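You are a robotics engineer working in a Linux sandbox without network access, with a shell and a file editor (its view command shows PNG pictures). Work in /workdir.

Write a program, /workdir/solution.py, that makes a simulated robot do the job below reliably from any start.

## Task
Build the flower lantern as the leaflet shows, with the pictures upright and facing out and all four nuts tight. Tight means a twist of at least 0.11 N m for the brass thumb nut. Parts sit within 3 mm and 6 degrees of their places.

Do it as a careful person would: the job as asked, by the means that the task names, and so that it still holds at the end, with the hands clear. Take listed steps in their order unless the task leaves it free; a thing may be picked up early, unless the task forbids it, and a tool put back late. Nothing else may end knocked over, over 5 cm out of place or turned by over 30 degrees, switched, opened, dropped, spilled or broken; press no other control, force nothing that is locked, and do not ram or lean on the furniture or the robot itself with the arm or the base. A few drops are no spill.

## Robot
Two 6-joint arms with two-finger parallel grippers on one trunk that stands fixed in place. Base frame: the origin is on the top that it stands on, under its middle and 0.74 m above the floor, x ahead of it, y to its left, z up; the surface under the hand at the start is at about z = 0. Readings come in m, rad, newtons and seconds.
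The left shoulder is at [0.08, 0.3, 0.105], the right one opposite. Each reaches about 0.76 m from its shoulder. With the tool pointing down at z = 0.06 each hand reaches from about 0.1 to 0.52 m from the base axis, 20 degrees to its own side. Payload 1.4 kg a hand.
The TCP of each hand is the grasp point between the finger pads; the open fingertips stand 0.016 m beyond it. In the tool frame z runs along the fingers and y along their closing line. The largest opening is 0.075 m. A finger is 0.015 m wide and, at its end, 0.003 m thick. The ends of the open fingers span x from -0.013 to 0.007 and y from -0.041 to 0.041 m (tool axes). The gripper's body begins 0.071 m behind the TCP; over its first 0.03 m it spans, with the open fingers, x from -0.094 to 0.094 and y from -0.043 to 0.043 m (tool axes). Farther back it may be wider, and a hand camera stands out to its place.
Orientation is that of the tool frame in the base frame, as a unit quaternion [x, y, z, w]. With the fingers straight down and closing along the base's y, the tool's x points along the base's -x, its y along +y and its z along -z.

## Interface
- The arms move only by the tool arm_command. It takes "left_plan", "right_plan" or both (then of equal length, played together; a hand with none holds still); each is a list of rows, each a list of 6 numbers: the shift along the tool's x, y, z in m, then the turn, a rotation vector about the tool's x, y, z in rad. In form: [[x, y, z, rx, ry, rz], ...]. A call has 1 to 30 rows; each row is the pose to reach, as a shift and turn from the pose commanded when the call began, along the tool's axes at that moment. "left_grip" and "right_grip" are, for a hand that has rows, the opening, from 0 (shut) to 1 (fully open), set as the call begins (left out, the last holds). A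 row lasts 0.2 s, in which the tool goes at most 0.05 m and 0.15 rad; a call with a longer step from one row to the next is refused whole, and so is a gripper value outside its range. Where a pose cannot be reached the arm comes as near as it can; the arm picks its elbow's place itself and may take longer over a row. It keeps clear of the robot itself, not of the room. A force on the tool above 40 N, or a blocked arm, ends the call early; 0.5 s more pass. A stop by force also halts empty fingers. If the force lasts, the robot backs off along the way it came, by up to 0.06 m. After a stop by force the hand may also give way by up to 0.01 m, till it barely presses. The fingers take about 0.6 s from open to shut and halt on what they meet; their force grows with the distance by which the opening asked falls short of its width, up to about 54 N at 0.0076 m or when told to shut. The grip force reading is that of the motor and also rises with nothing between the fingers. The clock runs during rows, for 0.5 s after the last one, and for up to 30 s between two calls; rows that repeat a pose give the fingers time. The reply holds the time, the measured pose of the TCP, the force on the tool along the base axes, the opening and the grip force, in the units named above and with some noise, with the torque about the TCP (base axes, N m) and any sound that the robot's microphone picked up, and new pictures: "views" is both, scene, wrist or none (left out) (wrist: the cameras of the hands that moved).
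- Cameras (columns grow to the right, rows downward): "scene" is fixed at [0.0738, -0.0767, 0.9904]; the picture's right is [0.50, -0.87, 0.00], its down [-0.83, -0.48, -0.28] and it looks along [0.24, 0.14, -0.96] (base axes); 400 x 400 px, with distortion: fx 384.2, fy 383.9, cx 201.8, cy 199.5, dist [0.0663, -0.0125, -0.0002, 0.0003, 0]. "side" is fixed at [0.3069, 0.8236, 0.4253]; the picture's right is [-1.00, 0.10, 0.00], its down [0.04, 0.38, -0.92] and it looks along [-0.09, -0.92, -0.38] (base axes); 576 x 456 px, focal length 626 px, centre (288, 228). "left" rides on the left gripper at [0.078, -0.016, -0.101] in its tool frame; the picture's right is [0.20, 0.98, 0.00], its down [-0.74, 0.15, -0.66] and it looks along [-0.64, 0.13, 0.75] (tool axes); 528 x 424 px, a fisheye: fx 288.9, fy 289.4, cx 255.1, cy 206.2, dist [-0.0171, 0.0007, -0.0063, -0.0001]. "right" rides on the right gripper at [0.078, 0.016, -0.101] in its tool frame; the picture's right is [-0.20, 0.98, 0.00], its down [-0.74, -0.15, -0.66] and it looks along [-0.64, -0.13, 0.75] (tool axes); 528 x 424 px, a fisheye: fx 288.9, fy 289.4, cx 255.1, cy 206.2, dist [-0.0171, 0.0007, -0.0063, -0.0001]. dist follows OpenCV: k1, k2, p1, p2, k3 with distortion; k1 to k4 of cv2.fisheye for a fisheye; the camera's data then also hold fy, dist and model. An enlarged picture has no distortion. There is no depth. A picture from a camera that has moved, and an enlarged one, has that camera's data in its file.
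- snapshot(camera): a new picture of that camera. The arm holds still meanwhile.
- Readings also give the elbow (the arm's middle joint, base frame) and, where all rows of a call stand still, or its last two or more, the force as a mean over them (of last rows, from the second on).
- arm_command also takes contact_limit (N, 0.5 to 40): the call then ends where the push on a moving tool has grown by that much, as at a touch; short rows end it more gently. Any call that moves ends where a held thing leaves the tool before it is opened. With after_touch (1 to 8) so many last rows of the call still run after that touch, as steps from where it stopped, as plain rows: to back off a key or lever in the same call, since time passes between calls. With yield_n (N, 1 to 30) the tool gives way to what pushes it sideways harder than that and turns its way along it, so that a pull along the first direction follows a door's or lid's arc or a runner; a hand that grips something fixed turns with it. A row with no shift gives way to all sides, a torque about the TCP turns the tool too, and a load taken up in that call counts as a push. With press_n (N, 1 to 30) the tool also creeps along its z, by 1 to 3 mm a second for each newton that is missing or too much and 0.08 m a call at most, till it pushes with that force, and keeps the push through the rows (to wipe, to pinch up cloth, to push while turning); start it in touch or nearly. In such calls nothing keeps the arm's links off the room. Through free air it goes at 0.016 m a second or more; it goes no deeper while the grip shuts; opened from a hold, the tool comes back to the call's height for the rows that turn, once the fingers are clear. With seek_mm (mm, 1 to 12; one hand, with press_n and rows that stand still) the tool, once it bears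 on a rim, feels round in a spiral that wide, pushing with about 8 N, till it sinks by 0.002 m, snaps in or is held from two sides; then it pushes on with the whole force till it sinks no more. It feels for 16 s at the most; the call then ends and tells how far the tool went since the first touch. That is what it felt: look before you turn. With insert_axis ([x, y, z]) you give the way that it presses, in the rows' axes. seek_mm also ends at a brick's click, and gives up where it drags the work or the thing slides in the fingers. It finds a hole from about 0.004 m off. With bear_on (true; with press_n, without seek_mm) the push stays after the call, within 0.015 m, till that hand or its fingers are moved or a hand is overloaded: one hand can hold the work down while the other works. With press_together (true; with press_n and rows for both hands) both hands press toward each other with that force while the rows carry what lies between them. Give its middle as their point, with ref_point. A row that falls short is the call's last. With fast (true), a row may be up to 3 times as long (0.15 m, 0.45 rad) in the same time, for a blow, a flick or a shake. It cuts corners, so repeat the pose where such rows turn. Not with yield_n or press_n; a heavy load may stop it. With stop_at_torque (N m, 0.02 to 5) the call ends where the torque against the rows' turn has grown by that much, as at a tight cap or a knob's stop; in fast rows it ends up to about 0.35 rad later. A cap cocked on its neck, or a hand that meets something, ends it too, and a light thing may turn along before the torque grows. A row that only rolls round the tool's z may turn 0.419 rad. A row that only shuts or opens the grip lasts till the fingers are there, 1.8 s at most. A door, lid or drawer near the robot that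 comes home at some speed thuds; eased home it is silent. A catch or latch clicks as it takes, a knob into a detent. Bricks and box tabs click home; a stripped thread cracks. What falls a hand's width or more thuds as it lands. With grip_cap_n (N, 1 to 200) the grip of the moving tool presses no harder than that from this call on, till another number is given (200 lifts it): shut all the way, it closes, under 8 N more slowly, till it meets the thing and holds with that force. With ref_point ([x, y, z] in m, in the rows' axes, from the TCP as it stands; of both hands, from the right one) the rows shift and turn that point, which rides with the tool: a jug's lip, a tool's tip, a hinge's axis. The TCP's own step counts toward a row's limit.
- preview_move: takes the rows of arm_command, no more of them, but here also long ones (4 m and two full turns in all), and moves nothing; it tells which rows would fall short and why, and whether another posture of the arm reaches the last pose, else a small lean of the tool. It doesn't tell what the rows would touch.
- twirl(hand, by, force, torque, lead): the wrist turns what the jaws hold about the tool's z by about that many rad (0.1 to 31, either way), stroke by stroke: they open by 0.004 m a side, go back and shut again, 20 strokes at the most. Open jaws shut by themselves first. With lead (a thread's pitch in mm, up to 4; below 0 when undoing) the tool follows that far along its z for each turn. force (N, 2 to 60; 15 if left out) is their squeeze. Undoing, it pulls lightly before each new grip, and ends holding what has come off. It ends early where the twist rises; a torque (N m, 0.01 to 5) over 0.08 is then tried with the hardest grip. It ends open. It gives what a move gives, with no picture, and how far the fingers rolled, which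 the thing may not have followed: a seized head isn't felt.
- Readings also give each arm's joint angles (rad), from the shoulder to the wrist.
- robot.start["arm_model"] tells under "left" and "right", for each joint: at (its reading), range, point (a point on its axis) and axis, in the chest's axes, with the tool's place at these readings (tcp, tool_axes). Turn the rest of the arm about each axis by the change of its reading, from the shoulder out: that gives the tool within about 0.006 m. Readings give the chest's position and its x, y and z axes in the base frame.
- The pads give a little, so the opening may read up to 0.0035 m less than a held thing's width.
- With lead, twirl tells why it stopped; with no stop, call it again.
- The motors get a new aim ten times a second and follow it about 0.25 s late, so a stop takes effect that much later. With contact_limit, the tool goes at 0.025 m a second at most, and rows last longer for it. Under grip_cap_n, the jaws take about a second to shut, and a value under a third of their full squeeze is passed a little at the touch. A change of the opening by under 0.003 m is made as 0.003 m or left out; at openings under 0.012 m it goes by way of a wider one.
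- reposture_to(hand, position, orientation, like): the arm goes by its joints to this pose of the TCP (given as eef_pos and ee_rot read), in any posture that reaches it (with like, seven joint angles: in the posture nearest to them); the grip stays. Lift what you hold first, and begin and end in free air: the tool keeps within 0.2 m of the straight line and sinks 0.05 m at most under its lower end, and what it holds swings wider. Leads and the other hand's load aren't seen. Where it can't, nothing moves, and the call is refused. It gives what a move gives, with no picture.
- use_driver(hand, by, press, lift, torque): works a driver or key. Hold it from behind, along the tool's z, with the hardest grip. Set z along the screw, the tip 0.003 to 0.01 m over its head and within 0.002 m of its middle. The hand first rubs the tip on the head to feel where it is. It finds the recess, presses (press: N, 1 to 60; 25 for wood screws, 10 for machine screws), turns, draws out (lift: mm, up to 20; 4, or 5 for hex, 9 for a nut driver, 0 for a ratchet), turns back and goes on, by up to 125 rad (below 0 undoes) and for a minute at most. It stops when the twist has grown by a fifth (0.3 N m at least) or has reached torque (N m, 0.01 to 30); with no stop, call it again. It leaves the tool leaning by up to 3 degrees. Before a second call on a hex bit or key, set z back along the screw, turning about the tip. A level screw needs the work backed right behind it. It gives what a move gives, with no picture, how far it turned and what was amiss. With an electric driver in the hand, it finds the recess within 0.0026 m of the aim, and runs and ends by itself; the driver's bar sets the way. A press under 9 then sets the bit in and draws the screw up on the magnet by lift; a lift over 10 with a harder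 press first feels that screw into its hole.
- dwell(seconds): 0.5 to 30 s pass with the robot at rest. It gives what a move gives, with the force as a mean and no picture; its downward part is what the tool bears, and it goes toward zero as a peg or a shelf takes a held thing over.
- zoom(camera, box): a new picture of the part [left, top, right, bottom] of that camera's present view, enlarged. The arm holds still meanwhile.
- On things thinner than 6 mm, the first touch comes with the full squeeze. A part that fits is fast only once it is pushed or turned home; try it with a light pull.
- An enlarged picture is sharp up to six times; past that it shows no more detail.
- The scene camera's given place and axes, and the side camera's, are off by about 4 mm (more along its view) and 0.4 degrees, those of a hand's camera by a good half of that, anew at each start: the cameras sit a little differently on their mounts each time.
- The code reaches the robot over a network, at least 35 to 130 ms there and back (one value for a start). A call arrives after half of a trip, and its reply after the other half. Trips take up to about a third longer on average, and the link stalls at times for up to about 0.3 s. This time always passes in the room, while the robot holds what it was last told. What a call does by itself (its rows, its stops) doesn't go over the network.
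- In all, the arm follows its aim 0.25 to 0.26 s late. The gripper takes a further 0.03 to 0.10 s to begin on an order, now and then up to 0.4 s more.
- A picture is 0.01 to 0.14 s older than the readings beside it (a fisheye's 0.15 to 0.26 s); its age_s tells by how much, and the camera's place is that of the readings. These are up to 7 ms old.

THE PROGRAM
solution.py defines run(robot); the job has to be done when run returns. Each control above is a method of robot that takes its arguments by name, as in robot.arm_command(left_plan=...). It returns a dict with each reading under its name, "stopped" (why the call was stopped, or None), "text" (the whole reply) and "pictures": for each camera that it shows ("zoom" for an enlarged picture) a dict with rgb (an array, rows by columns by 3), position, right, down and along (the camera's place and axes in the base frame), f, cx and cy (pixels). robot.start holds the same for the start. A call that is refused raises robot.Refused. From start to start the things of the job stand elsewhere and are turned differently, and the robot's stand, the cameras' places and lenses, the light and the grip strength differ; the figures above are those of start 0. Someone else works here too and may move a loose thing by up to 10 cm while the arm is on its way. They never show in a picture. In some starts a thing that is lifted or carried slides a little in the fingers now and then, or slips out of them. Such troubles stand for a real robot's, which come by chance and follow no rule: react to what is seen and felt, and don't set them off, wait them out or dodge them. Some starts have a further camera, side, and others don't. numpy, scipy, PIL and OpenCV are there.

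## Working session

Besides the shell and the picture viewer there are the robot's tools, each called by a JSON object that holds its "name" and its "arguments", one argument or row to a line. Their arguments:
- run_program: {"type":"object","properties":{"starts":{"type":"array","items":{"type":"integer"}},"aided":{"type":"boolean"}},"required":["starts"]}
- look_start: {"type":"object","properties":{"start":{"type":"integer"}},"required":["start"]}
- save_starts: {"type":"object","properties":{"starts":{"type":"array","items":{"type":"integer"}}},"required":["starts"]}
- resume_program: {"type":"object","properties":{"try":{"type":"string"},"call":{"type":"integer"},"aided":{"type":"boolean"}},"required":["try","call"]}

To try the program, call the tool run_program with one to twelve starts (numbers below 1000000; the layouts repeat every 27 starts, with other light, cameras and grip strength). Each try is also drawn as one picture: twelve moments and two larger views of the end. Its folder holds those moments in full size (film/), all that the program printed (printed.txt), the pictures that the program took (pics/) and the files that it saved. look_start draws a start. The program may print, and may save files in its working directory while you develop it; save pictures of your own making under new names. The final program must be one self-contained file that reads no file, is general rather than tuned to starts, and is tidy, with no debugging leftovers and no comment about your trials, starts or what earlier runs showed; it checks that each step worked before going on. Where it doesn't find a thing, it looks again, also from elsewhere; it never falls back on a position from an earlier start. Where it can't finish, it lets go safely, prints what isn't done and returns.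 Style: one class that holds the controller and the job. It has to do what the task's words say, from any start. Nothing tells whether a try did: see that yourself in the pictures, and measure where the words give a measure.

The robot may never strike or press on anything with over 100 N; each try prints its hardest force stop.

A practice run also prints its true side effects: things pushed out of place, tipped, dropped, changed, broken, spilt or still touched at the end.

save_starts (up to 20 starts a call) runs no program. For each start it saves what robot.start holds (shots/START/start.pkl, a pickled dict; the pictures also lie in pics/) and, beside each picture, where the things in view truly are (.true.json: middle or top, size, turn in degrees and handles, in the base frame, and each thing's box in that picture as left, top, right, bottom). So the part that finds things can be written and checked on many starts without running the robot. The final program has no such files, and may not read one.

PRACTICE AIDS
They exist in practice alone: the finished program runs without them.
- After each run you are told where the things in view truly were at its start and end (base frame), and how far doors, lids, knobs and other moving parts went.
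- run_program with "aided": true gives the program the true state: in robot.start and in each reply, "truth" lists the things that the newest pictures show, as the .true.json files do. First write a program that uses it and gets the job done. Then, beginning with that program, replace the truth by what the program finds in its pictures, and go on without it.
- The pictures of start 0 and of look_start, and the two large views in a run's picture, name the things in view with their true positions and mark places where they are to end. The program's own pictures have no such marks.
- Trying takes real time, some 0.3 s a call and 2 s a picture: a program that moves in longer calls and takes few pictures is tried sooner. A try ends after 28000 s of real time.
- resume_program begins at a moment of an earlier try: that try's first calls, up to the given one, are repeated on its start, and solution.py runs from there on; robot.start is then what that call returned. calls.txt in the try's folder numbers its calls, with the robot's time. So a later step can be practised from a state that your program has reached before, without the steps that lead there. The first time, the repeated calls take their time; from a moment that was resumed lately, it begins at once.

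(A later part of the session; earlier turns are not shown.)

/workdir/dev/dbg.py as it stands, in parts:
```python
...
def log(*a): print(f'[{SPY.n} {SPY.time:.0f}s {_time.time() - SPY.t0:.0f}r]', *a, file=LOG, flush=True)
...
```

{"name": "run_program", "arguments": {
  "starts": [167,171,173,179,180,181,183,185],
  "aided": true
}}

```text
start 167: the program ran to its end; ended at 1102 s after 846 calls; force stops 0; side effects: none; picture: runs/036_start167/film.png
truly, at the start (base frame, m): lantern base middle [0.315, 0.1, 0.077], turned -90.0 degrees; battery candle middle [0.422, 0.119, 0.04], turned -173.0 degrees; grooved corner post middle [0.219, 0.225, 0.06], turned -90.0 degrees; grooved corner post middle [0.283, 0.225, 0.06], turned -90.0 degrees; grooved corner post middle [0.347, 0.225, 0.06], turned -90.0 degrees; grooved corner post middle [0.411, 0.225, 0.06], turned -90.0 degrees; flower panel middle [0.222, 0.325, 0.056], turned -90.0 degrees; flower panel middle [0.286, 0.325, 0.056], turned -90.0 degrees; flower panel middle [0.35, 0.325, 0.056], turned -90.0 degrees; flower panel middle [0.414, 0.325, 0.056], turned -90.0 degrees; lantern top frame middle [0.376, -0.049, 0.022], turned -93.0 degrees; lantern roof middle [0.238, -0.098, 0.03], turned 107.0 degrees; brass thumb nut middle [0.263, -0.01, 0.016], turned 90.0 degrees; brass thumb nut middle [0.325, -0.182, 0.016], turned -29.0 degrees; brass thumb nut middle [0.216, 0.039, 0.016], turned -109.0 degrees; brass thumb nut middle [0.07, -0.114, 0.007], turned 128.0 degrees
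truly, at the end (base frame, m): lantern base middle [0.315, 0.103, 0.077], turned -92.0 degrees; battery candle middle [0.314, 0.103, 0.056], turned -174.0 degrees; grooved corner post middle [0.361, 0.146, 0.076], turned -92.0 degrees; grooved corner post middle [0.268, 0.058, 0.076], turned 178.0 degrees; grooved corner post middle [0.271, 0.149, 0.076], turned -93.0 degrees; grooved corner post middle [0.358, 0.056, 0.076], turned -92.0 degrees; flower panel middle [0.315, 0.147, 0.079], turned 178.0 degrees; flower panel middle [0.269, 0.104, 0.079], turned -92.0 degrees; flower panel middle [0.313, 0.057, 0.079], turned -2.0 degrees; flower panel middle [0.359, 0.101, 0.079], turned 88.0 degrees; lantern top frame middle [0.315, 0.103, 0.131], turned -2.0 degrees; lantern roof middle [0.314, 0.102, 0.148], turned 178.0 degrees; brass thumb nut middle [0.268, 0.059, 0.142], turned 106.0 degrees; brass thumb nut middle [0.358, 0.056, 0.142], turned -65.0 degrees; brass thumb nut middle [0.271, 0.149, 0.142], turned -98.0 degrees; brass thumb nut middle [0.361, 0.146, 0.142], turned 167.0 degrees
Trying again: the nut is not in the fingers
The lantern is built.
1102 s

start 171: the program ran to its end; ended at 1167 s after 866 calls; force stops 0; side effects: none; picture: runs/036_start171/film.png
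truly, at the start (base frame, m): lantern base middle [0.445, -0.256, 0.077], turned 175.0 degrees; battery candle middle [0.498, -0.501, 0.04], turned -176.0 degrees; grooved corner post middle [0.273, -0.119, 0.06], turned -90.0 degrees; grooved corner post middle [0.337, -0.119, 0.06], turned -90.0 degrees; grooved corner post middle [0.401, -0.119, 0.06], turned -90.0 degrees; grooved corner post middle [0.465, -0.119, 0.06], turned -90.0 degrees; flower panel middle [0.276, -0.019, 0.056], turned -90.0 degrees; flower panel middle [0.34, -0.019, 0.056], turned -90.0 degrees; flower panel middle [0.404, -0.019, 0.056], turned -90.0 degrees; flower panel middle [0.468, -0.019, 0.056], turned -90.0 degrees; lantern top frame middle [0.429, -0.404, 0.022], turned -90.0 degrees; lantern roof middle [0.274, -0.576, 0.026], turned -107.0 degrees; brass thumb nut middle [0.472, -0.175, 0.016], turned -97.0 degrees; brass thumb nut middle [0.34, -0.3, 0.016], turned -136.0 degrees; brass thumb nut middle [0.265, -0.354, 0.016], turned 90.0 degrees; brass thumb nut middle [0.239, -0.498, 0.016], turned 83.0 degrees
truly, at the end (base frame, m): lantern base middle [0.339, -0.241, 0.077], turned -57.0 degrees; battery candle middle [0.338, -0.24, 0.056], turned 22.0 degrees; grooved corner post middle [0.402, -0.254, 0.076], turned 33.0 degrees; grooved corner post middle [0.325, -0.303, 0.076], turned 33.0 degrees; grooved corner post middle [0.353, -0.178, 0.076], turned 32.0 degrees; grooved corner post middle [0.277, -0.226, 0.076], turned 33.0 degrees; flower panel middle [0.301, -0.264, 0.079], turned -58.0 degrees; flower panel middle [0.363, -0.278, 0.079], turned 33.0 degrees; flower panel middle [0.376, -0.216, 0.079], turned 123.0 degrees; flower panel middle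 [0.315, -0.202, 0.079], turned -147.0 degrees; lantern top frame middle [0.339, -0.241, 0.131], turned -58.0 degrees; lantern roof middle [0.339, -0.241, 0.148], turned -58.0 degrees; brass thumb nut middle [0.353, -0.179, 0.142], turned -119.0 degrees; brass thumb nut middle [0.401, -0.255, 0.142], turned 93.0 degrees; brass thumb nut middle [0.325, -0.303, 0.142], turned 99.0 degrees; brass thumb nut middle [0.277, -0.227, 0.142], turned 123.0 degrees
Trying again: the nut is not where it was
The lantern is built.
1167 s

start 173: the program ran to its end; ended at 1185 s after 837 calls; force stops 0; side effects: none; picture: runs/036_start173/film.png
truly, at the start (base frame, m): lantern base middle [0.367, -0.152, 0.077], turned -87.0 degrees; battery candle middle [0.362, -0.429, 0.04], turned -140.0 degrees; grooved corner post middle [0.265, -0.031, 0.06], turned -87.0 degrees; grooved corner post middle [0.329, -0.028, 0.06], turned -87.0 degrees; grooved corner post middle [0.393, -0.025, 0.06], turned -87.0 degrees; grooved corner post middle [0.457, -0.022, 0.06], turned -87.0 degrees; flower panel middle [0.263, 0.069, 0.056], turned -87.0 degrees; flower panel middle [0.327, 0.072, 0.056], turned -87.0 degrees; flower panel middle [0.391, 0.075, 0.056], turned -87.0 degrees; flower panel middle [0.455, 0.078, 0.056], turned -87.0 degrees; lantern top frame middle [0.434, -0.309, 0.022], turned -87.0 degrees; lantern roof middle [0.275, -0.433, 0.03], turned 61.0 degrees; brass thumb nut middle [0.481, -0.121, 0.016], turned -99.0 degrees; brass thumb nut middle [0.48, -0.192, 0.016], turned -117.0 degrees; brass thumb nut middle [0.266, -0.204, 0.016], turned 106.0 degrees; brass thumb nut middle [0.289, -0.354, 0.016], turned -34.0 degrees
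truly, at the end (base frame, m): lantern base middle [0.354, -0.135, 0.077], turned 50.0 degrees; battery candle middle [0.353, -0.134, 0.056], turned 61.0 degrees; grooved corner post middle [0.418, -0.128, 0.076], turned -40.0 degrees; grooved corner post middle [0.348, -0.071, 0.076], turned 50.0 degrees; grooved corner post middle [0.36, -0.199, 0.076], turned 50.0 degrees; grooved corner post middle [0.291, -0.14, 0.076], turned 50.0 degrees; flower panel middle [0.324, -0.169, 0.079], turned -41.0 degrees; flower panel middle [0.382, -0.099, 0.079], turned 140.0 degrees; flower panel middle [0.389, -0.163, 0.079], turned 51.0 degrees; flower panel middle [0.319, -0.105, 0.079], turned -129.0 degrees; lantern top frame middle [0.355, -0.135, 0.131], turned -40.0 degrees; lantern roof middle [0.354, -0.135, 0.148], turned 140.0 degrees; brass thumb nut middle [0.418, -0.129, 0.142], turned -161.0 degrees; brass thumb nut middle [0.348, -0.071, 0.142], turned -169.0 degrees; brass thumb nut middle [0.291, -0.14, 0.142], turned 168.0 degrees; brass thumb nut middle [0.36, -0.198, 0.142], turned -5.0 degrees
The lantern is built.
1185 s

start 179: the program ran to its end; ended at 1082 s after 797 calls; force stops 0; side effects: none; picture: runs/036_start179/film.png
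truly, at the start (base frame, m): lantern base middle [0.337, 0.108, 0.077], turned -161.0 degrees; battery candle middle [0.326, -0.175, 0.04], turned 36.0 degrees; grooved corner post middle [0.219, 0.225, 0.06], turned -90.0 degrees; grooved corner post middle [0.283, 0.225, 0.06], turned -90.0 degrees; grooved corner post middle [0.347, 0.225, 0.06], turned -90.0 degrees; grooved corner post middle [0.411, 0.225, 0.06], turned -90.0 degrees; flower panel middle [0.222, 0.325, 0.056], turned -90.0 degrees; flower panel middle [0.286, 0.325, 0.056], turned -90.0 degrees; flower panel middle [0.35, 0.325, 0.056], turned -90.0 degrees; flower panel middle [0.414, 0.325, 0.056], turned -90.0 degrees; lantern top frame middle [0.375, -0.06, 0.022], turned -90.0 degrees; lantern roof middle [0.098, -0.092, 0.021], turned -22.0 degrees; brass thumb nut middle [0.263, -0.01, 0.016], turned 90.0 degrees; brass thumb nut middle [0.263, -0.062, 0.016], turned 90.0 degrees; brass thumb nut middle [0.211, 0.062, 0.016], turned 18.0 degrees; brass thumb nut middle [0.219, -0.091, 0.016], turned 4.0 degrees
truly, at the end (base frame, m): lantern base middle [0.327, 0.138, 0.077], turned 140.0 degrees; grooved corner post middle [0.264, 0.132, 0.076], turned 140.0 degrees; grooved corner post middle [0.322, 0.203, 0.076], turned 140.0 degrees; grooved corner post middle [0.391, 0.143, 0.076], turned -130.0 degrees; grooved corner post middle [0.333, 0.074, 0.076], turned 140.0 degrees; flower panel middle [0.361, 0.109, 0.079], turned 50.0 degrees; flower panel middle [0.293, 0.167, 0.079], turned -129.0 degrees; flower panel middle [0.356, 0.173, 0.079], turned 139.0 degrees; flower panel middle [0.298, 0.103, 0.079], turned -40.0 degrees; lantern top frame middle [0.326, 0.139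, 0.131], turned -40.0 degrees; lantern roof middle [0.327, 0.139, 0.148], turned 50.0 degrees; brass thumb nut middle [0.333, 0.075, 0.142], turned 68.0 degrees; brass thumb nut middle [0.391, 0.144, 0.142], turned 70.0 degrees; brass thumb nut middle [0.322, 0.202, 0.142], turned -3.0 degrees; brass thumb nut middle [0.264, 0.133, 0.142], turned -11.0 degrees; yellow t-shirt middle [0.271, -0.531, 0.038], its own corners (two of the hem, then the upper outer ends) [[0.175, -0.563, 0.007], [0.267, -0.566, 0.005], [0.34, -0.603, 0.008], [0.237, -0.436, 0.005]], the middle of its top edge [0.366, -0.491, 0.015], 23% lying open
The lantern is built.
1082 s

start 180: the program ran to its end; ended at 1163 s after 872 calls; force stops 0; side effects: none; picture: runs/036_start180/film.png
truly, at the start (base frame, m): lantern base middle [0.322, 0.109, 0.077], turned -23.0 degrees; battery candle middle [0.464, -0.177, 0.04], turned -52.0 degrees; grooved corner post middle [0.269, 0.225, 0.06], turned -90.0 degrees; grooved corner post middle [0.333, 0.225, 0.06], turned -90.0 degrees; grooved corner post middle [0.397, 0.225, 0.06], turned -90.0 degrees; grooved corner post middle [0.461, 0.225, 0.06], turned -90.0 degrees; flower panel middle [0.272, 0.325, 0.056], turned -90.0 degrees; flower panel middle [0.336, 0.325, 0.056], turned -90.0 degrees; flower panel middle [0.4, 0.325, 0.056], turned -90.0 degrees; flower panel middle [0.464, 0.325, 0.056], turned -90.0 degrees; lantern top frame middle [0.425, -0.06, 0.022], turned -90.0 degrees; lantern roof middle [0.156, -0.102, 0.021], turned -47.0 degrees; brass thumb nut middle [0.487, 0.075, 0.016], turned 34.0 degrees; brass thumb nut middle [0.325, -0.131, 0.016], turned 39.0 degrees; brass thumb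 nut middle [0.261, -0.01, 0.016], turned 90.0 degrees; brass thumb nut middle [0.281, -0.242, 0.007], turned 99.0 degrees
truly, at the end (base frame, m): lantern base middle [0.32, 0.122, 0.077], turned 38.0 degrees; battery candle middle [0.319, 0.122, 0.056], turned 16.0 degrees; grooved corner post middle [0.256, 0.129, 0.076], turned -53.0 degrees; grooved corner post middle [0.327, 0.185, 0.076], turned -52.0 degrees; grooved corner post middle [0.312, 0.058, 0.076], turned -52.0 degrees; grooved corner post middle [0.383, 0.114, 0.076], turned -52.0 degrees; flower panel middle [0.292, 0.157, 0.079], turned -141.0 degrees; flower panel middle [0.347, 0.085, 0.079], turned 38.0 degrees; flower panel middle [0.355, 0.15, 0.079], turned 128.0 degrees; flower panel middle [0.284, 0.094, 0.079], turned -52.0 degrees; lantern top frame middle [0.319, 0.123, 0.131], turned -142.0 degrees; lantern roof middle [0.32, 0.122, 0.148], turned -52.0 degrees; brass thumb nut middle [0.383, 0.114, 0.142], turned 45.0 degrees; brass thumb nut middle [0.327, 0.185, 0.142], turned 48.0 degrees; brass thumb nut middle [0.256, 0.13, 0.142], turned 67.0 degrees; brass thumb nut middle [0.312, 0.059, 0.142], turned -165.0 degrees
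The lantern is built.
1163 s

start 181: the program ran to its end; ended at 1213 s after 930 calls; force stops 0; side effects: none; picture: runs/036_start181/film.png
truly, at the start (base frame, m): lantern base middle [0.354, 0.11, 0.077], turned 100.0 degrees; battery candle middle [0.397, -0.155, 0.04], turned 169.0 degrees; grooved corner post middle [0.269, 0.225, 0.06], turned -90.0 degrees; grooved corner post middle [0.333, 0.225, 0.06], turned -90.0 degrees; grooved corner post middle [0.397, 0.225, 0.06], turned -90.0 degrees; grooved corner post middle [0.461, 0.225, 0.06], turned -90.0 degrees; flower panel middle [0.272, 0.325, 0.056], turned -90.0 degrees; flower panel middle [0.336, 0.325, 0.056], turned -90.0 degrees; flower panel middle [0.4, 0.325, 0.056], turned -90.0 degrees; flower panel middle [0.464, 0.325, 0.056], turned -90.0 degrees; lantern top frame middle [0.425, -0.06, 0.022], turned -90.0 degrees; lantern roof middle [0.309, -0.226, 0.027], turned 136.0 degrees; brass thumb nut middle [0.332, 0.004, 0.016], turned -160.0 degrees; brass thumb nut middle [0.327, -0.093, 0.016], turned 114.0 degrees; brass thumb nut middle [0.261, -0.01, 0.016], turned 90.0 degrees; brass thumb nut middle [0.29, -0.136, 0.016], turned -131.0 degrees
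truly, at the end (base frame, m): lantern base middle [0.328, 0.124, 0.077], turned 100.0 degrees; battery candle middle [0.327, 0.124, 0.056], turned -151.0 degrees; grooved corner post middle [0.364, 0.175, 0.076], turned -80.0 degrees; grooved corner post middle [0.291, 0.071, 0.076], turned -172.0 degrees; grooved corner post middle [0.276, 0.16, 0.076], turned -80.0 degrees; grooved corner post middle [0.38, 0.087, 0.076], turned -80.0 degrees; flower panel middle [0.32, 0.167, 0.079], turned -170.0 degrees; flower panel middle [0.284, 0.116, 0.079], turned -80.0 degrees; flower panel middle [0.372, 0.131, 0.079], turned 100.0 degrees; flower panel middle [0.336, 0.079, 0.079], turned 10.0 degrees; lantern top frame middle [0.328, 0.125, 0.131], turned -81.0 degrees; lantern roof middle [0.328, 0.125, 0.148], turned -171.0 degrees; brass thumb nut middle [0.38, 0.087, 0.142], turned 123.0 degrees; brass thumb nut middle [0.276, 0.16, 0.142], turned 150.0 degrees; brass thumb nut middle [0.365, 0.176, 0.142], turned 94.0 degrees; brass thumb nut middle [0.291, 0.072, 0.142], turned -164.0 degrees
Trying again: the candle is not where it was
Trying again: a nut does not become tight
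The lantern is built.
1213 s

start 183: the program ran to its end; ended at 1143 s after 787 calls; force stops 0; side effects: none; picture: runs/036_start183/film.png
truly, at the start (base frame, m): lantern base middle [0.365, -0.25, 0.077], turned -90.0 degrees; battery candle middle [0.435, -0.522, 0.04], turned -90.0 degrees; grooved corner post middle [0.269, -0.125, 0.06], turned -90.0 degrees; grooved corner post middle [0.333, -0.125, 0.06], turned -90.0 degrees; grooved corner post middle [0.397, -0.125, 0.06], turned -90.0 degrees; grooved corner post middle [0.461, -0.125, 0.06], turned -90.0 degrees; flower panel middle [0.272, -0.025, 0.056], turned -90.0 degrees; flower panel middle [0.336, -0.025, 0.056], turned -90.0 degrees; flower panel middle [0.4, -0.025, 0.056], turned -90.0 degrees; flower panel middle [0.464, -0.025, 0.056], turned -90.0 degrees; lantern top frame middle [0.45, -0.403, 0.022], turned -94.0 degrees; lantern roof middle [0.231, -0.472, 0.03], turned 76.0 degrees; brass thumb nut middle [0.472, -0.25, 0.016], turned 143.0 degrees; brass thumb nut middle [0.364, -0.532, 0.016], turned 51.0 degrees; brass thumb nut middle [0.261, -0.36, 0.016], turned 90.0 degrees; brass thumb nut middle [0.141, -0.463, 0.007], turned 87.0 degrees
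truly, at the end (base frame, m): lantern base middle [0.318, -0.236, 0.077], turned 32.0 degrees; battery candle middle [0.317, -0.236, 0.056], turned 17.0 degrees; grooved corner post middle [0.38, -0.249, 0.076], turned 32.0 degrees; grooved corner post middle [0.331, -0.173, 0.076], turned 32.0 degrees; grooved corner post middle [0.256, -0.221, 0.076], turned 33.0 degrees; grooved corner post middle [0.304, -0.299, 0.076], turned 32.0 degrees; flower panel middle [0.28, -0.259, 0.079], turned -58.0 degrees; flower panel middle [0.342, -0.274, 0.079], turned 33.0 degrees; flower panel middle [0.355, -0.211, 0.079], turned 123.0 degrees; flower panel middle [0.293, -0.197, 0.079], turned -148.0 degrees; lantern top frame middle [0.318, -0.237, 0.131], turned -58.0 degrees; lantern roof middle [0.318, -0.236, 0.148], turned 122.0 degrees; brass thumb nut middle [0.38, -0.25, 0.142], turned 59.0 degrees; brass thumb nut middle [0.304, -0.298, 0.142], turned 51.0 degrees; brass thumb nut middle [0.332, -0.174, 0.142], turned 128.0 degrees; brass thumb nut middle [0.256, -0.222, 0.142], turned 175.0 degrees
The lantern is built.
1143 s

start 185: the program ran to its end; ended at 1179 s after 839 calls; force stops 0; side effects: none; picture: runs/036_start185/film.png
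truly, at the start (base frame, m): lantern base middle [0.372, -0.251, 0.077], turned -91.0 degrees; battery candle middle [0.473, -0.525, 0.04], turned -161.0 degrees; grooved corner post middle [0.279, -0.124, 0.06], turned -91.0 degrees; grooved corner post middle [0.343, -0.126, 0.06], turned -91.0 degrees; grooved corner post middle [0.407, -0.128, 0.06], turned -91.0 degrees; grooved corner post middle [0.471, -0.129, 0.06], turned -91.0 degrees; flower panel middle [0.284, -0.024, 0.056], turned -91.0 degrees; flower panel middle [0.348, -0.026, 0.056], turned -91.0 degrees; flower panel middle [0.412, -0.028, 0.056], turned -91.0 degrees; flower panel middle [0.476, -0.029, 0.056], turned -91.0 degrees; lantern top frame middle [0.428, -0.413, 0.022], turned -91.0 degrees; lantern roof middle [0.226, -0.51, 0.03], turned -101.0 degrees; brass thumb nut middle [0.353, -0.532, 0.016], turned -81.0 degrees; brass thumb nut middle [0.311, -0.344, 0.016], turned 20.0 degrees; brass thumb nut middle [0.265, -0.359, 0.016], turned 89.0 degrees; brass thumb nut middle [0.19, -0.438, 0.007], turned 151.0 degrees
truly, at the end (base frame, m): lantern base middle [0.36, -0.231, 0.077], turned 31.0 degrees; battery candle middle [0.36, -0.231, 0.056], turned -54.0 degrees; grooved corner post middle [0.422, -0.246, 0.076], turned 31.0 degrees; grooved corner post middle [0.376, -0.168, 0.076], turned 31.0 degrees; grooved corner post middle [0.344, -0.292, 0.076], turned 31.0 degrees; grooved corner post middle [0.299, -0.214, 0.076], turned 31.0 degrees; flower panel middle [0.321, -0.253, 0.079], turned -60.0 degrees; flower panel middle [0.382, -0.27, 0.079], turned 31.0 degrees; flower panel middle [0.399, -0.207, 0.079], turned 121.0 degrees; flower panel middle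 [0.337, -0.191, 0.079], turned -150.0 degrees; lantern top frame middle [0.361, -0.231, 0.131], turned -59.0 degrees; lantern roof middle [0.361, -0.23, 0.148], turned -59.0 degrees; brass thumb nut middle [0.422, -0.247, 0.142], turned -69.0 degrees; brass thumb nut middle [0.299, -0.215, 0.142], turned 33.0 degrees; brass thumb nut middle [0.344, -0.292, 0.142], turned 116.0 degrees; brass thumb nut middle [0.376, -0.169, 0.142], turned -144.0 degrees
The lantern is built.
1178 s
```

```bash
cd /workdir/runs; grep -h "TWIST\|TROUBLE" 036*/log.txt | cut -c1-125; n=$(grep "does not become" 036_start181/log.txt | sed 's/\[\([0-9]*\) .*/\1/'); awk -F'[][ ]' -v n=$n '$2>=n-75 && $2<=n+12' 036_start181/log.txt | grep "   nut\|swing shut\|TWIST\|TROUBLE\|==" | cut -c1-130 | tail -45
```

```text
[442 529s 1245r]    TWIST 0.163 [ 0.   -0.31 10.13 11.5  14.09 16.31 14.81]
[451 539s 1273r]    TWIST 0.179 [ 0.   -0.67 17.87 12.67]
[538 687s 1611r]    TWIST 0.199 [ 0.   -1.79  2.95  0.88  7.46 14.06 15.6  15.87 16.62 19.09 19.9 ]
[551 700s 1647r]    TWIST 0.258 [  0.     0.19   2.6    1.21   9.05  22.    22.61  25.76]
[562 715s 1668r] TROUBLE the nut is not in the fingers advance:1934 install:1627 lift:1452 check_hold:1366
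[691 908s 2026r]    TWIST 0.196 [  0.     0.31   6.78  12.06  15.41  19.55  18.56  19.2   19.5   18.61  16.39]
[706 922s 2064r]    TWIST 0.225 [ 0.   -1.46  6.85 17.48 21.89 22.52 21.82 19.16]
[802 1056s 2360r]    TWIST 0.175 [ 0.   -1.25  5.75 10.31  7.34  6.06 -1.26  1.19 12.54 14.13 17.51]
[816 1070s 2404r]    TWIST 0.257 [ 0.   -0.91 14.61 15.74 20.59 20.99 25.71]
[488 614s 1541r]    TWIST 0.237 [  0.     0.13  14.    19.76  21.96  23.43  23.72]
[492 621s 1552r] TROUBLE the nut is not where it was advance:1934 install:1626 take:1419
[576 756s 1828r]    TWIST 0.219 [  0.     1.13  13.67  14.    17.74  19.24  19.42  20.64  21.93  20.86]
[590 771s 1869r]    TWIST 0.273 [ 0.   -0.17  9.44  7.77  2.82  7.21 20.43 27.28]
[687 911s 2191r]    TWIST 0.047 [ 0.   -2.14  2.79  4.72  0.91  3.36  0.23 -1.88 -2.01  0.46 -0.65]
[727 971s 2335r]    TWIST 0.181 [ 0.   -1.69 -0.75  4.28  9.03 13.08 13.15 18.13 14.58]
[737 984s 2368r]    TWIST 0.178 [  0.     0.29  17.77  15.06]
[838 1133s 2778r]    TWIST 0.299 [ 0.   -0.37  9.99 13.19 16.17 15.4  19.93 21.47 23.1  22.85 29.91]
[515 679s 1633r]    TWIST 0.277 [  0.     0.21  13.22  15.4   16.77  19.61  22.6   22.63  23.47  27.74]
[598 816s 1931r]    TWIST 0.232 [  0.     0.56   2.56   9.17  13.77  14.45  16.95  20.74  21.43  22.73  23.24]
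[608 828s 1965r]    TWIST 0.266 [  0.     0.38  22.61  26.65]
[695 968s 2257r]    TWIST 0.257 [  0.     0.56  13.66  18.05  17.6   22.65  25.69]
[797 1138s 2643r]    TWIST 0.219 [  0.     0.28  11.01  13.05  18.25  20.03  21.94  20.4 ]
[812 1154s 2691r]    TWIST 0.241 [ 0.   -0.09  9.96  7.07  8.06  2.43  9.73 19.2  24.05]
[485 616s 1457r]    TWIST 0.25 [ 0.   -1.69 17.66 17.76 22.95 25.  ]
[558 751s 1729r]    TWIST 0.216 [  0.     0.9   19.57  21.59  20.36]
[568 762s 1755r]    TWIST 0.258 [  0.     0.49  20.64  25.83]
[663 900s 2045r]    TWIST 0.19 [ 0.   -1.12 12.69 14.28 11.07  4.2   2.42  3.15 14.89 13.66 19.04]
[676 914s 2083r]    TWIST 0.235 [ 0.   -0.06 18.41 20.49 22.61 23.51]
[768 1049s 2381r]    TWIST 0.251 [ 0.   -0.93 16.   17.6  18.59 20.73 22.68 25.14]
[486 610s 1377r]    TWIST 0.244 [  0.     0.51  16.65  21.08  20.83  24.39]
[602 795s 1724r]    TWIST 0.249 [  0.     1.02  16.99  21.95  24.9 ]
[731 976s 2103r]    TWIST 0.21 [  0.     1.29  17.25  19.27  20.95  19.92]
[743 988s 2136r]    TWIST 0.264 [ 0.   -0.02 17.   20.76 23.46 26.44]
[844 1133s 2457r]    TWIST 0.258 [ 0.   -0.14  8.54 11.65 14.28 16.49 16.61 19.53 21.47 23.47 25.77]
[31 58s 120r] TROUBLE the candle is not where it was advance:1934 install:1626 take:1419
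[536 656s 1479r]    TWIST 0.205 [ 0.   -0.16  8.01  4.24  7.57  8.19 11.17 13.06 15.61 20.5  18.51]
[548 669s 1512r]    TWIST 0.252 [ 0.   -0.3  16.6  20.05 20.73 25.23]
[637 812s 1811r]    TWIST 0.237 [ 0.   -0.56 13.98 17.42 18.6  21.83 23.74]
[701 912s 2043r]    TWIST 0.1 [  0.     2.21   7.7    5.25  10.04   7.17   6.2    6.42   4.94   7.97   4.43]
[718 929s 2091r]    TWIST 0.105 [  0.     0.38   6.38   4.94   4.24  10.48   9.26   7.03   5.5    7.94   5.62]
[736 947s 2148r]    TWIST 0.081 [ 0.    0.81  7.22  5.73  5.57  5.92  2.64  4.3   8.14  6.6   5.23]
[753 964s 2198r]    TWIST 0.096 [ 0.   -0.71  4.79  7.97  6.24  9.59  6.91  8.18  4.69  4.82  5.93]
[770 981s 2251r]    TWIST 0.09 [ 0.    0.21  4.69  8.    6.55  5.04  4.75  8.97  6.64  6.9   6.67]
[787 998s 2304r]    TWIST 0.093 [ 0.    0.17  7.38  7.17  9.34  6.35  6.33  5.31  7.46  6.22  4.34]
[789 998s 2306r] TROUBLE a nut does not become tight advance:1918 fasten:1899 screw:1706
[814 1039s 2397r]    TWIST 0.268 [  0.     0.65   8.93  12.19  16.43  15.57  17.38  20.33  20.42  26.85]
[895 1168s 2756r]    TWIST 0.214 [  0.     0.27  12.56  16.96  18.25  20.48  21.42  20.75  16.04]
[907 1181s 2797r]    TWIST 0.272 [ 0.   -0.41  1.65  5.63 19.75 27.21]
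[482 643s 1619r]    TWIST 0.226 [  0.     0.68  17.34  18.38  22.62  20.14]
[493 655s 1647r]    TWIST 0.248 [  0.     0.16  15.02  24.8 ]
[568 789s 1933r]    TWIST 0.217 [ 0.   -0.74 13.56 13.28 17.35 18.15 21.08 21.66 19.6 ]
[580 802s 1969r]    TWIST 0.236 [ 0.   -0.13  4.18  4.23 15.32 23.61]
[656 954s 2316r]    TWIST 0.241 [ 0.   -0.68  2.1  11.06 16.48 20.96 24.1 ]
[744 1094s 2668r]    TWIST 0.223 [ 0.   -0.87 11.85  4.92  2.1  -2.18  6.98 12.88 15.99 19.57 22.28]
[758 1109s 2714r]    TWIST 0.237 [ 0.   -0.2   8.69  3.34 -1.7   5.07 18.78 23.72]
[527 698s 1651r]    TWIST 0.171 [ 0.   -0.24 11.64 15.59 17.12 13.75]
[540 711s 1690r]    TWIST 0.262 [  0.     0.26  14.03  20.58  20.76  26.18]
[622 852s 2002r]    TWIST 0.182 [ 0.   -1.95 11.43  9.49  6.51 -3.   -1.76 11.02 14.76 17.78 18.16]
[636 867s 2043r]    TWIST 0.26 [  0.     0.99  18.9   21.82  23.21  25.95]
[701 987s 2305r]    TWIST 0.171 [ 0.   -2.38  4.48 11.53 13.31 17.06 15.66]
[717 1002s 2357r]    TWIST 0.289 [  0.     0.18  12.59   7.7    4.28   6.28  15.97  20.1   22.42  23.21  28.87]
[795 1131s 2637r]    TWIST 0.18 [ 0.   -1.01 11.63 12.7  17.38 18.03 16.33]
[811 1147s 2690r]    TWIST 0.231 [ 0.   -0.56 11.03  7.3  -1.16 -1.96  9.17 18.89 18.36 21.35 23.1 ]
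[718 929s 2091r]    TWIST 0.105 [  0.     0.38   6.38   4.94   4.24  10.48   9.26   7.03   5.5    7.94   5.62]
[720 929s 2093r]    nut True [-0.23 -0.69  1.12]mm 
[736 947s 2148r]    TWIST 0.081 [ 0.    0.81  7.22  5.73  5.57  5.92  2.64  4.3   8.14  6.6   5.23]
[738 947s 2150r]    nut True [-0.2  -0.68  1.07]mm 
[753 964s 2198r]    TWIST 0.096 [ 0.   -0.71  4.79  7.97  6.24  9.59  6.91  8.18  4.69  4.82  5.93]
[755 964s 2200r]    nut True [-0.3  -0.84  0.99]mm 
[770 981s 2251r]    TWIST 0.09 [ 0.    0.21  4.69  8.    6.55  5.04  4.75  8.97  6.64  6.9   6.67]
[772 981s 2253r]    nut True [-0.06 -0.56  0.66]mm 
[787 998s 2304r]    TWIST 0.093 [ 0.    0.17  7.38  7.17  9.34  6.35  6.33  5.31  7.46  6.22  4.34]
[789 998s 2306r]    nut True [-0.04 -0.71  0.66]mm 
[789 998s 2306r] TROUBLE a nut does not become tight advance:1918 fasten:1899 screw:1706
[793 1003s 2312r]    nut True [-0.26 -0.2   1.07]mm 
[795 1014s 2332r]    swing shut 11 3.6s twist 0.101 open 16.2 dq [ -8.2   -3.29   1.77   1.54  -4.41 -20.17] off [-0.14  1.17 -0.2
[798 1015s 2337r]    nut True [ 0.34 -0.08  0.7 ]mm 
```

View /workdir/runs/036_start185/film.png

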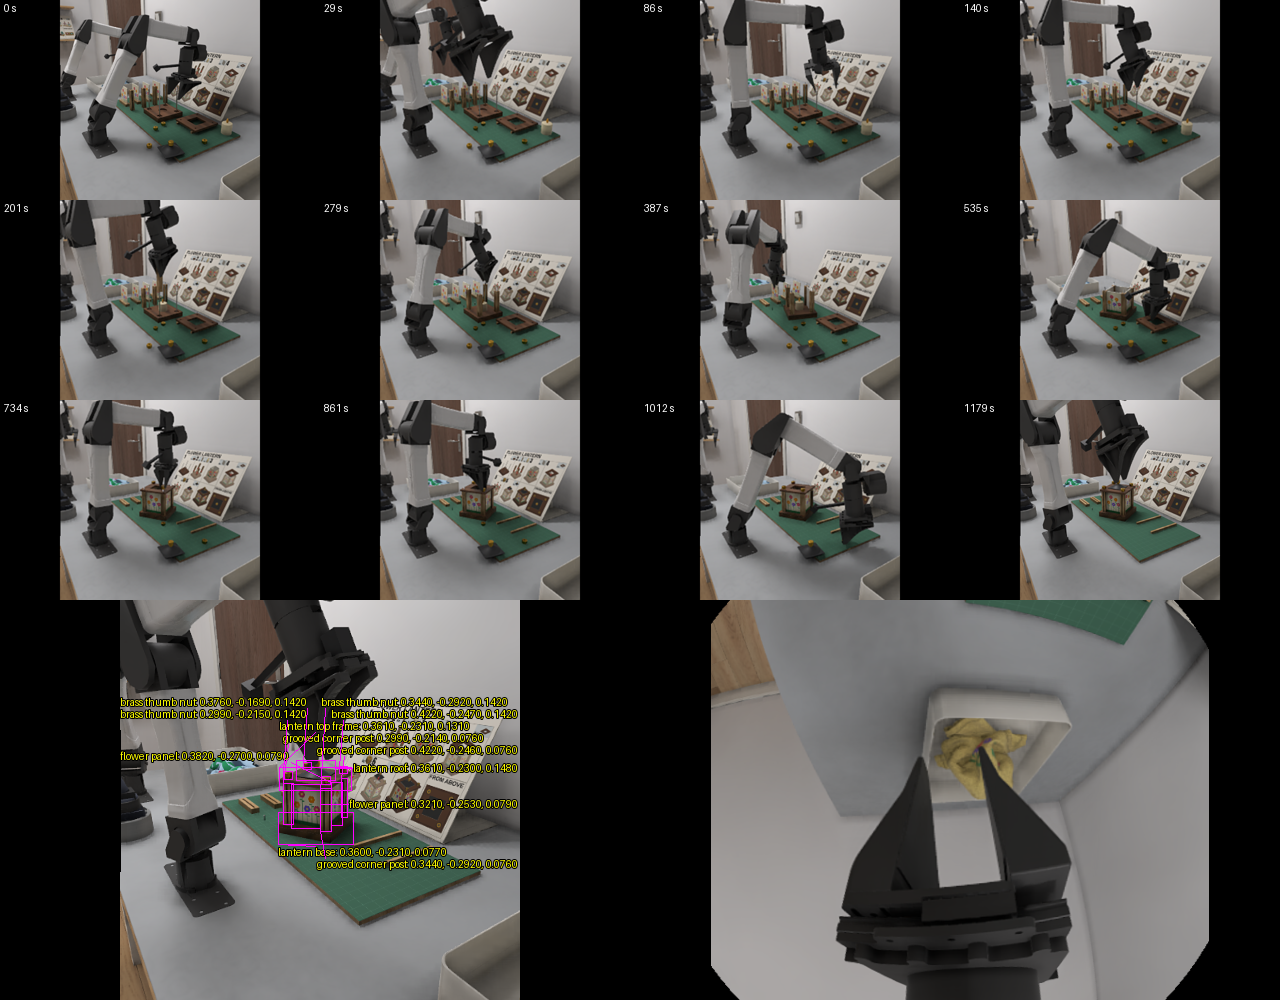

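```bash
cd /workdir/runs; python3 - <<'E'
import glob,re,numpy as np
H=[];rows=[]
for f in sorted(glob.glob('03[4-6]*/log.txt')):
    h=None;seq=[]
    for l in open(f):
        if '   nut True' in l: h=float(re.findall(r'\[([^\]]*)\]mm',l)[0].split()[2])
        if 'TWIST' in l:
            t=np.array([float(x) for x in re.findall(r'\[([^\]]*)\]',l)[1].split()]); seq.append((h,t))
        if ('== ' in l or 'END' in l) and seq:
            rows.append((f[4:12],seq)); seq=[]
print(np.round(np.percentile([s[-1][0] for _,s in rows],[0,5,25,50,75,95,100]),2),len(rows))
print(np.round(np.percentile([s[0][0] for _,s in rows],[0,5,25,50,75,95,100]),2))
for n,s in rows:
    mx=max(t.max() for _,t in s); c=sum((t>14).sum() for _,t in s)
    if mx<23.5 or c<4: print(n,round(mx),c,[(h,t[2:].round().astype(int).tolist()) for h,t in s])
E
```

```text
[-0.35  0.06  0.3   0.42  0.64  0.83  1.26] 76
[-0.35  0.09  0.26  0.4   0.57  0.93  1.25]
start145 20 2 [(0.6, [12, 8, 8, 4, 0, 8, 14, 19, 20])]
start145 20 5 [(0.76, [18, 19, 20, 19, 16])]
start145 21 3 [(0.31, [8, 7, 2, 0, 1, 12, 16, 19, 21])]
start145 20 4 [(0.25, [16, 13]), (0.34, [13, 11, 5, 2, 0, 8, 18, 20, 20])]
start149 23 6 [(0.65, [14, 16, 16, 12]), (0.07, [12, 19, 19, 23, 20])]
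start149 24 3 [(0.96, [10, 9, 4, 5, 12, 16, 20, 24])]
start163 25 2 [(0.37, [20, 25])]
start163 24 2 [(0.67, [7, 6, 4, 6, 5, 6, 5, 4, 3]), (0.72, [6, 19, 24])]
start163 24 3 [(0.23, [14, 10, 7, 2, 13, 19, 22, 24])]
start163 24 3 [(-0.12, [1, 6, 13, 18, 18, 24])]
start170 22 5 [(0.17, [15, 14, 9, 8, 1, 10, 17, 22, 21])]
start170 20 4 [(0.23, [12, 13, 16, 18, 20, 18])]
start189 18 5 [(0.92, [15, 16, 10]), (1.03, [15, 18, 17, 9])]
start189 22 5 [(0.38, [16, 16, 13]), (0.36, [19, 22, 19])]
start189 23 4 [(0.56, [4, 0, -2, 8, 14, 15, 19, 20, 23])]
start189 20 3 [(0.47, [14, 17, 20, 19])]
start165 24 2 [(0.51, [20, 24])]
start174 22 7 [(0.59, [12, 16, 15, 15, 10]), (0.78, [15, 19, 22, 21])]
start174 21 8 [(0.13, [11, 13, 7, 4, 0, 1, 14, 16, 19]), (0.77, [17, 18, 21, 21, 20, 18])]
start178 23 6 [(0.42, [9, 5, 1, -2, 3, 14, 13, 19, 19]), (0.42, [19, 22, 23, 20])]
start167 18 4 [(0.27, [10, 12, 14, 16, 15]), (0.33, [18, 13])]
start167 23 12 [(0.6, [7, 12, 15, 20, 19, 19, 20, 19, 16]), (0.61, [7, 17, 22, 23, 22, 19])]
start171 18 4 [(1.25, [3, 5, 1, 3, 0, -2, -2, 0, -1]), (-0.03, [-1, 4, 9, 13, 13, 18, 15]), (0.36, [18, 15])]
start180 25 3 [(0.72, [17, 22, 25])]
start183 24 3 [(0.29, [2, 11, 16, 21, 24])]
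start185 23 7 [(0.47, [12, 13, 17, 18, 16]), (0.34, [11, 7, -1, -2, 9, 19, 18, 21, 23])]
```

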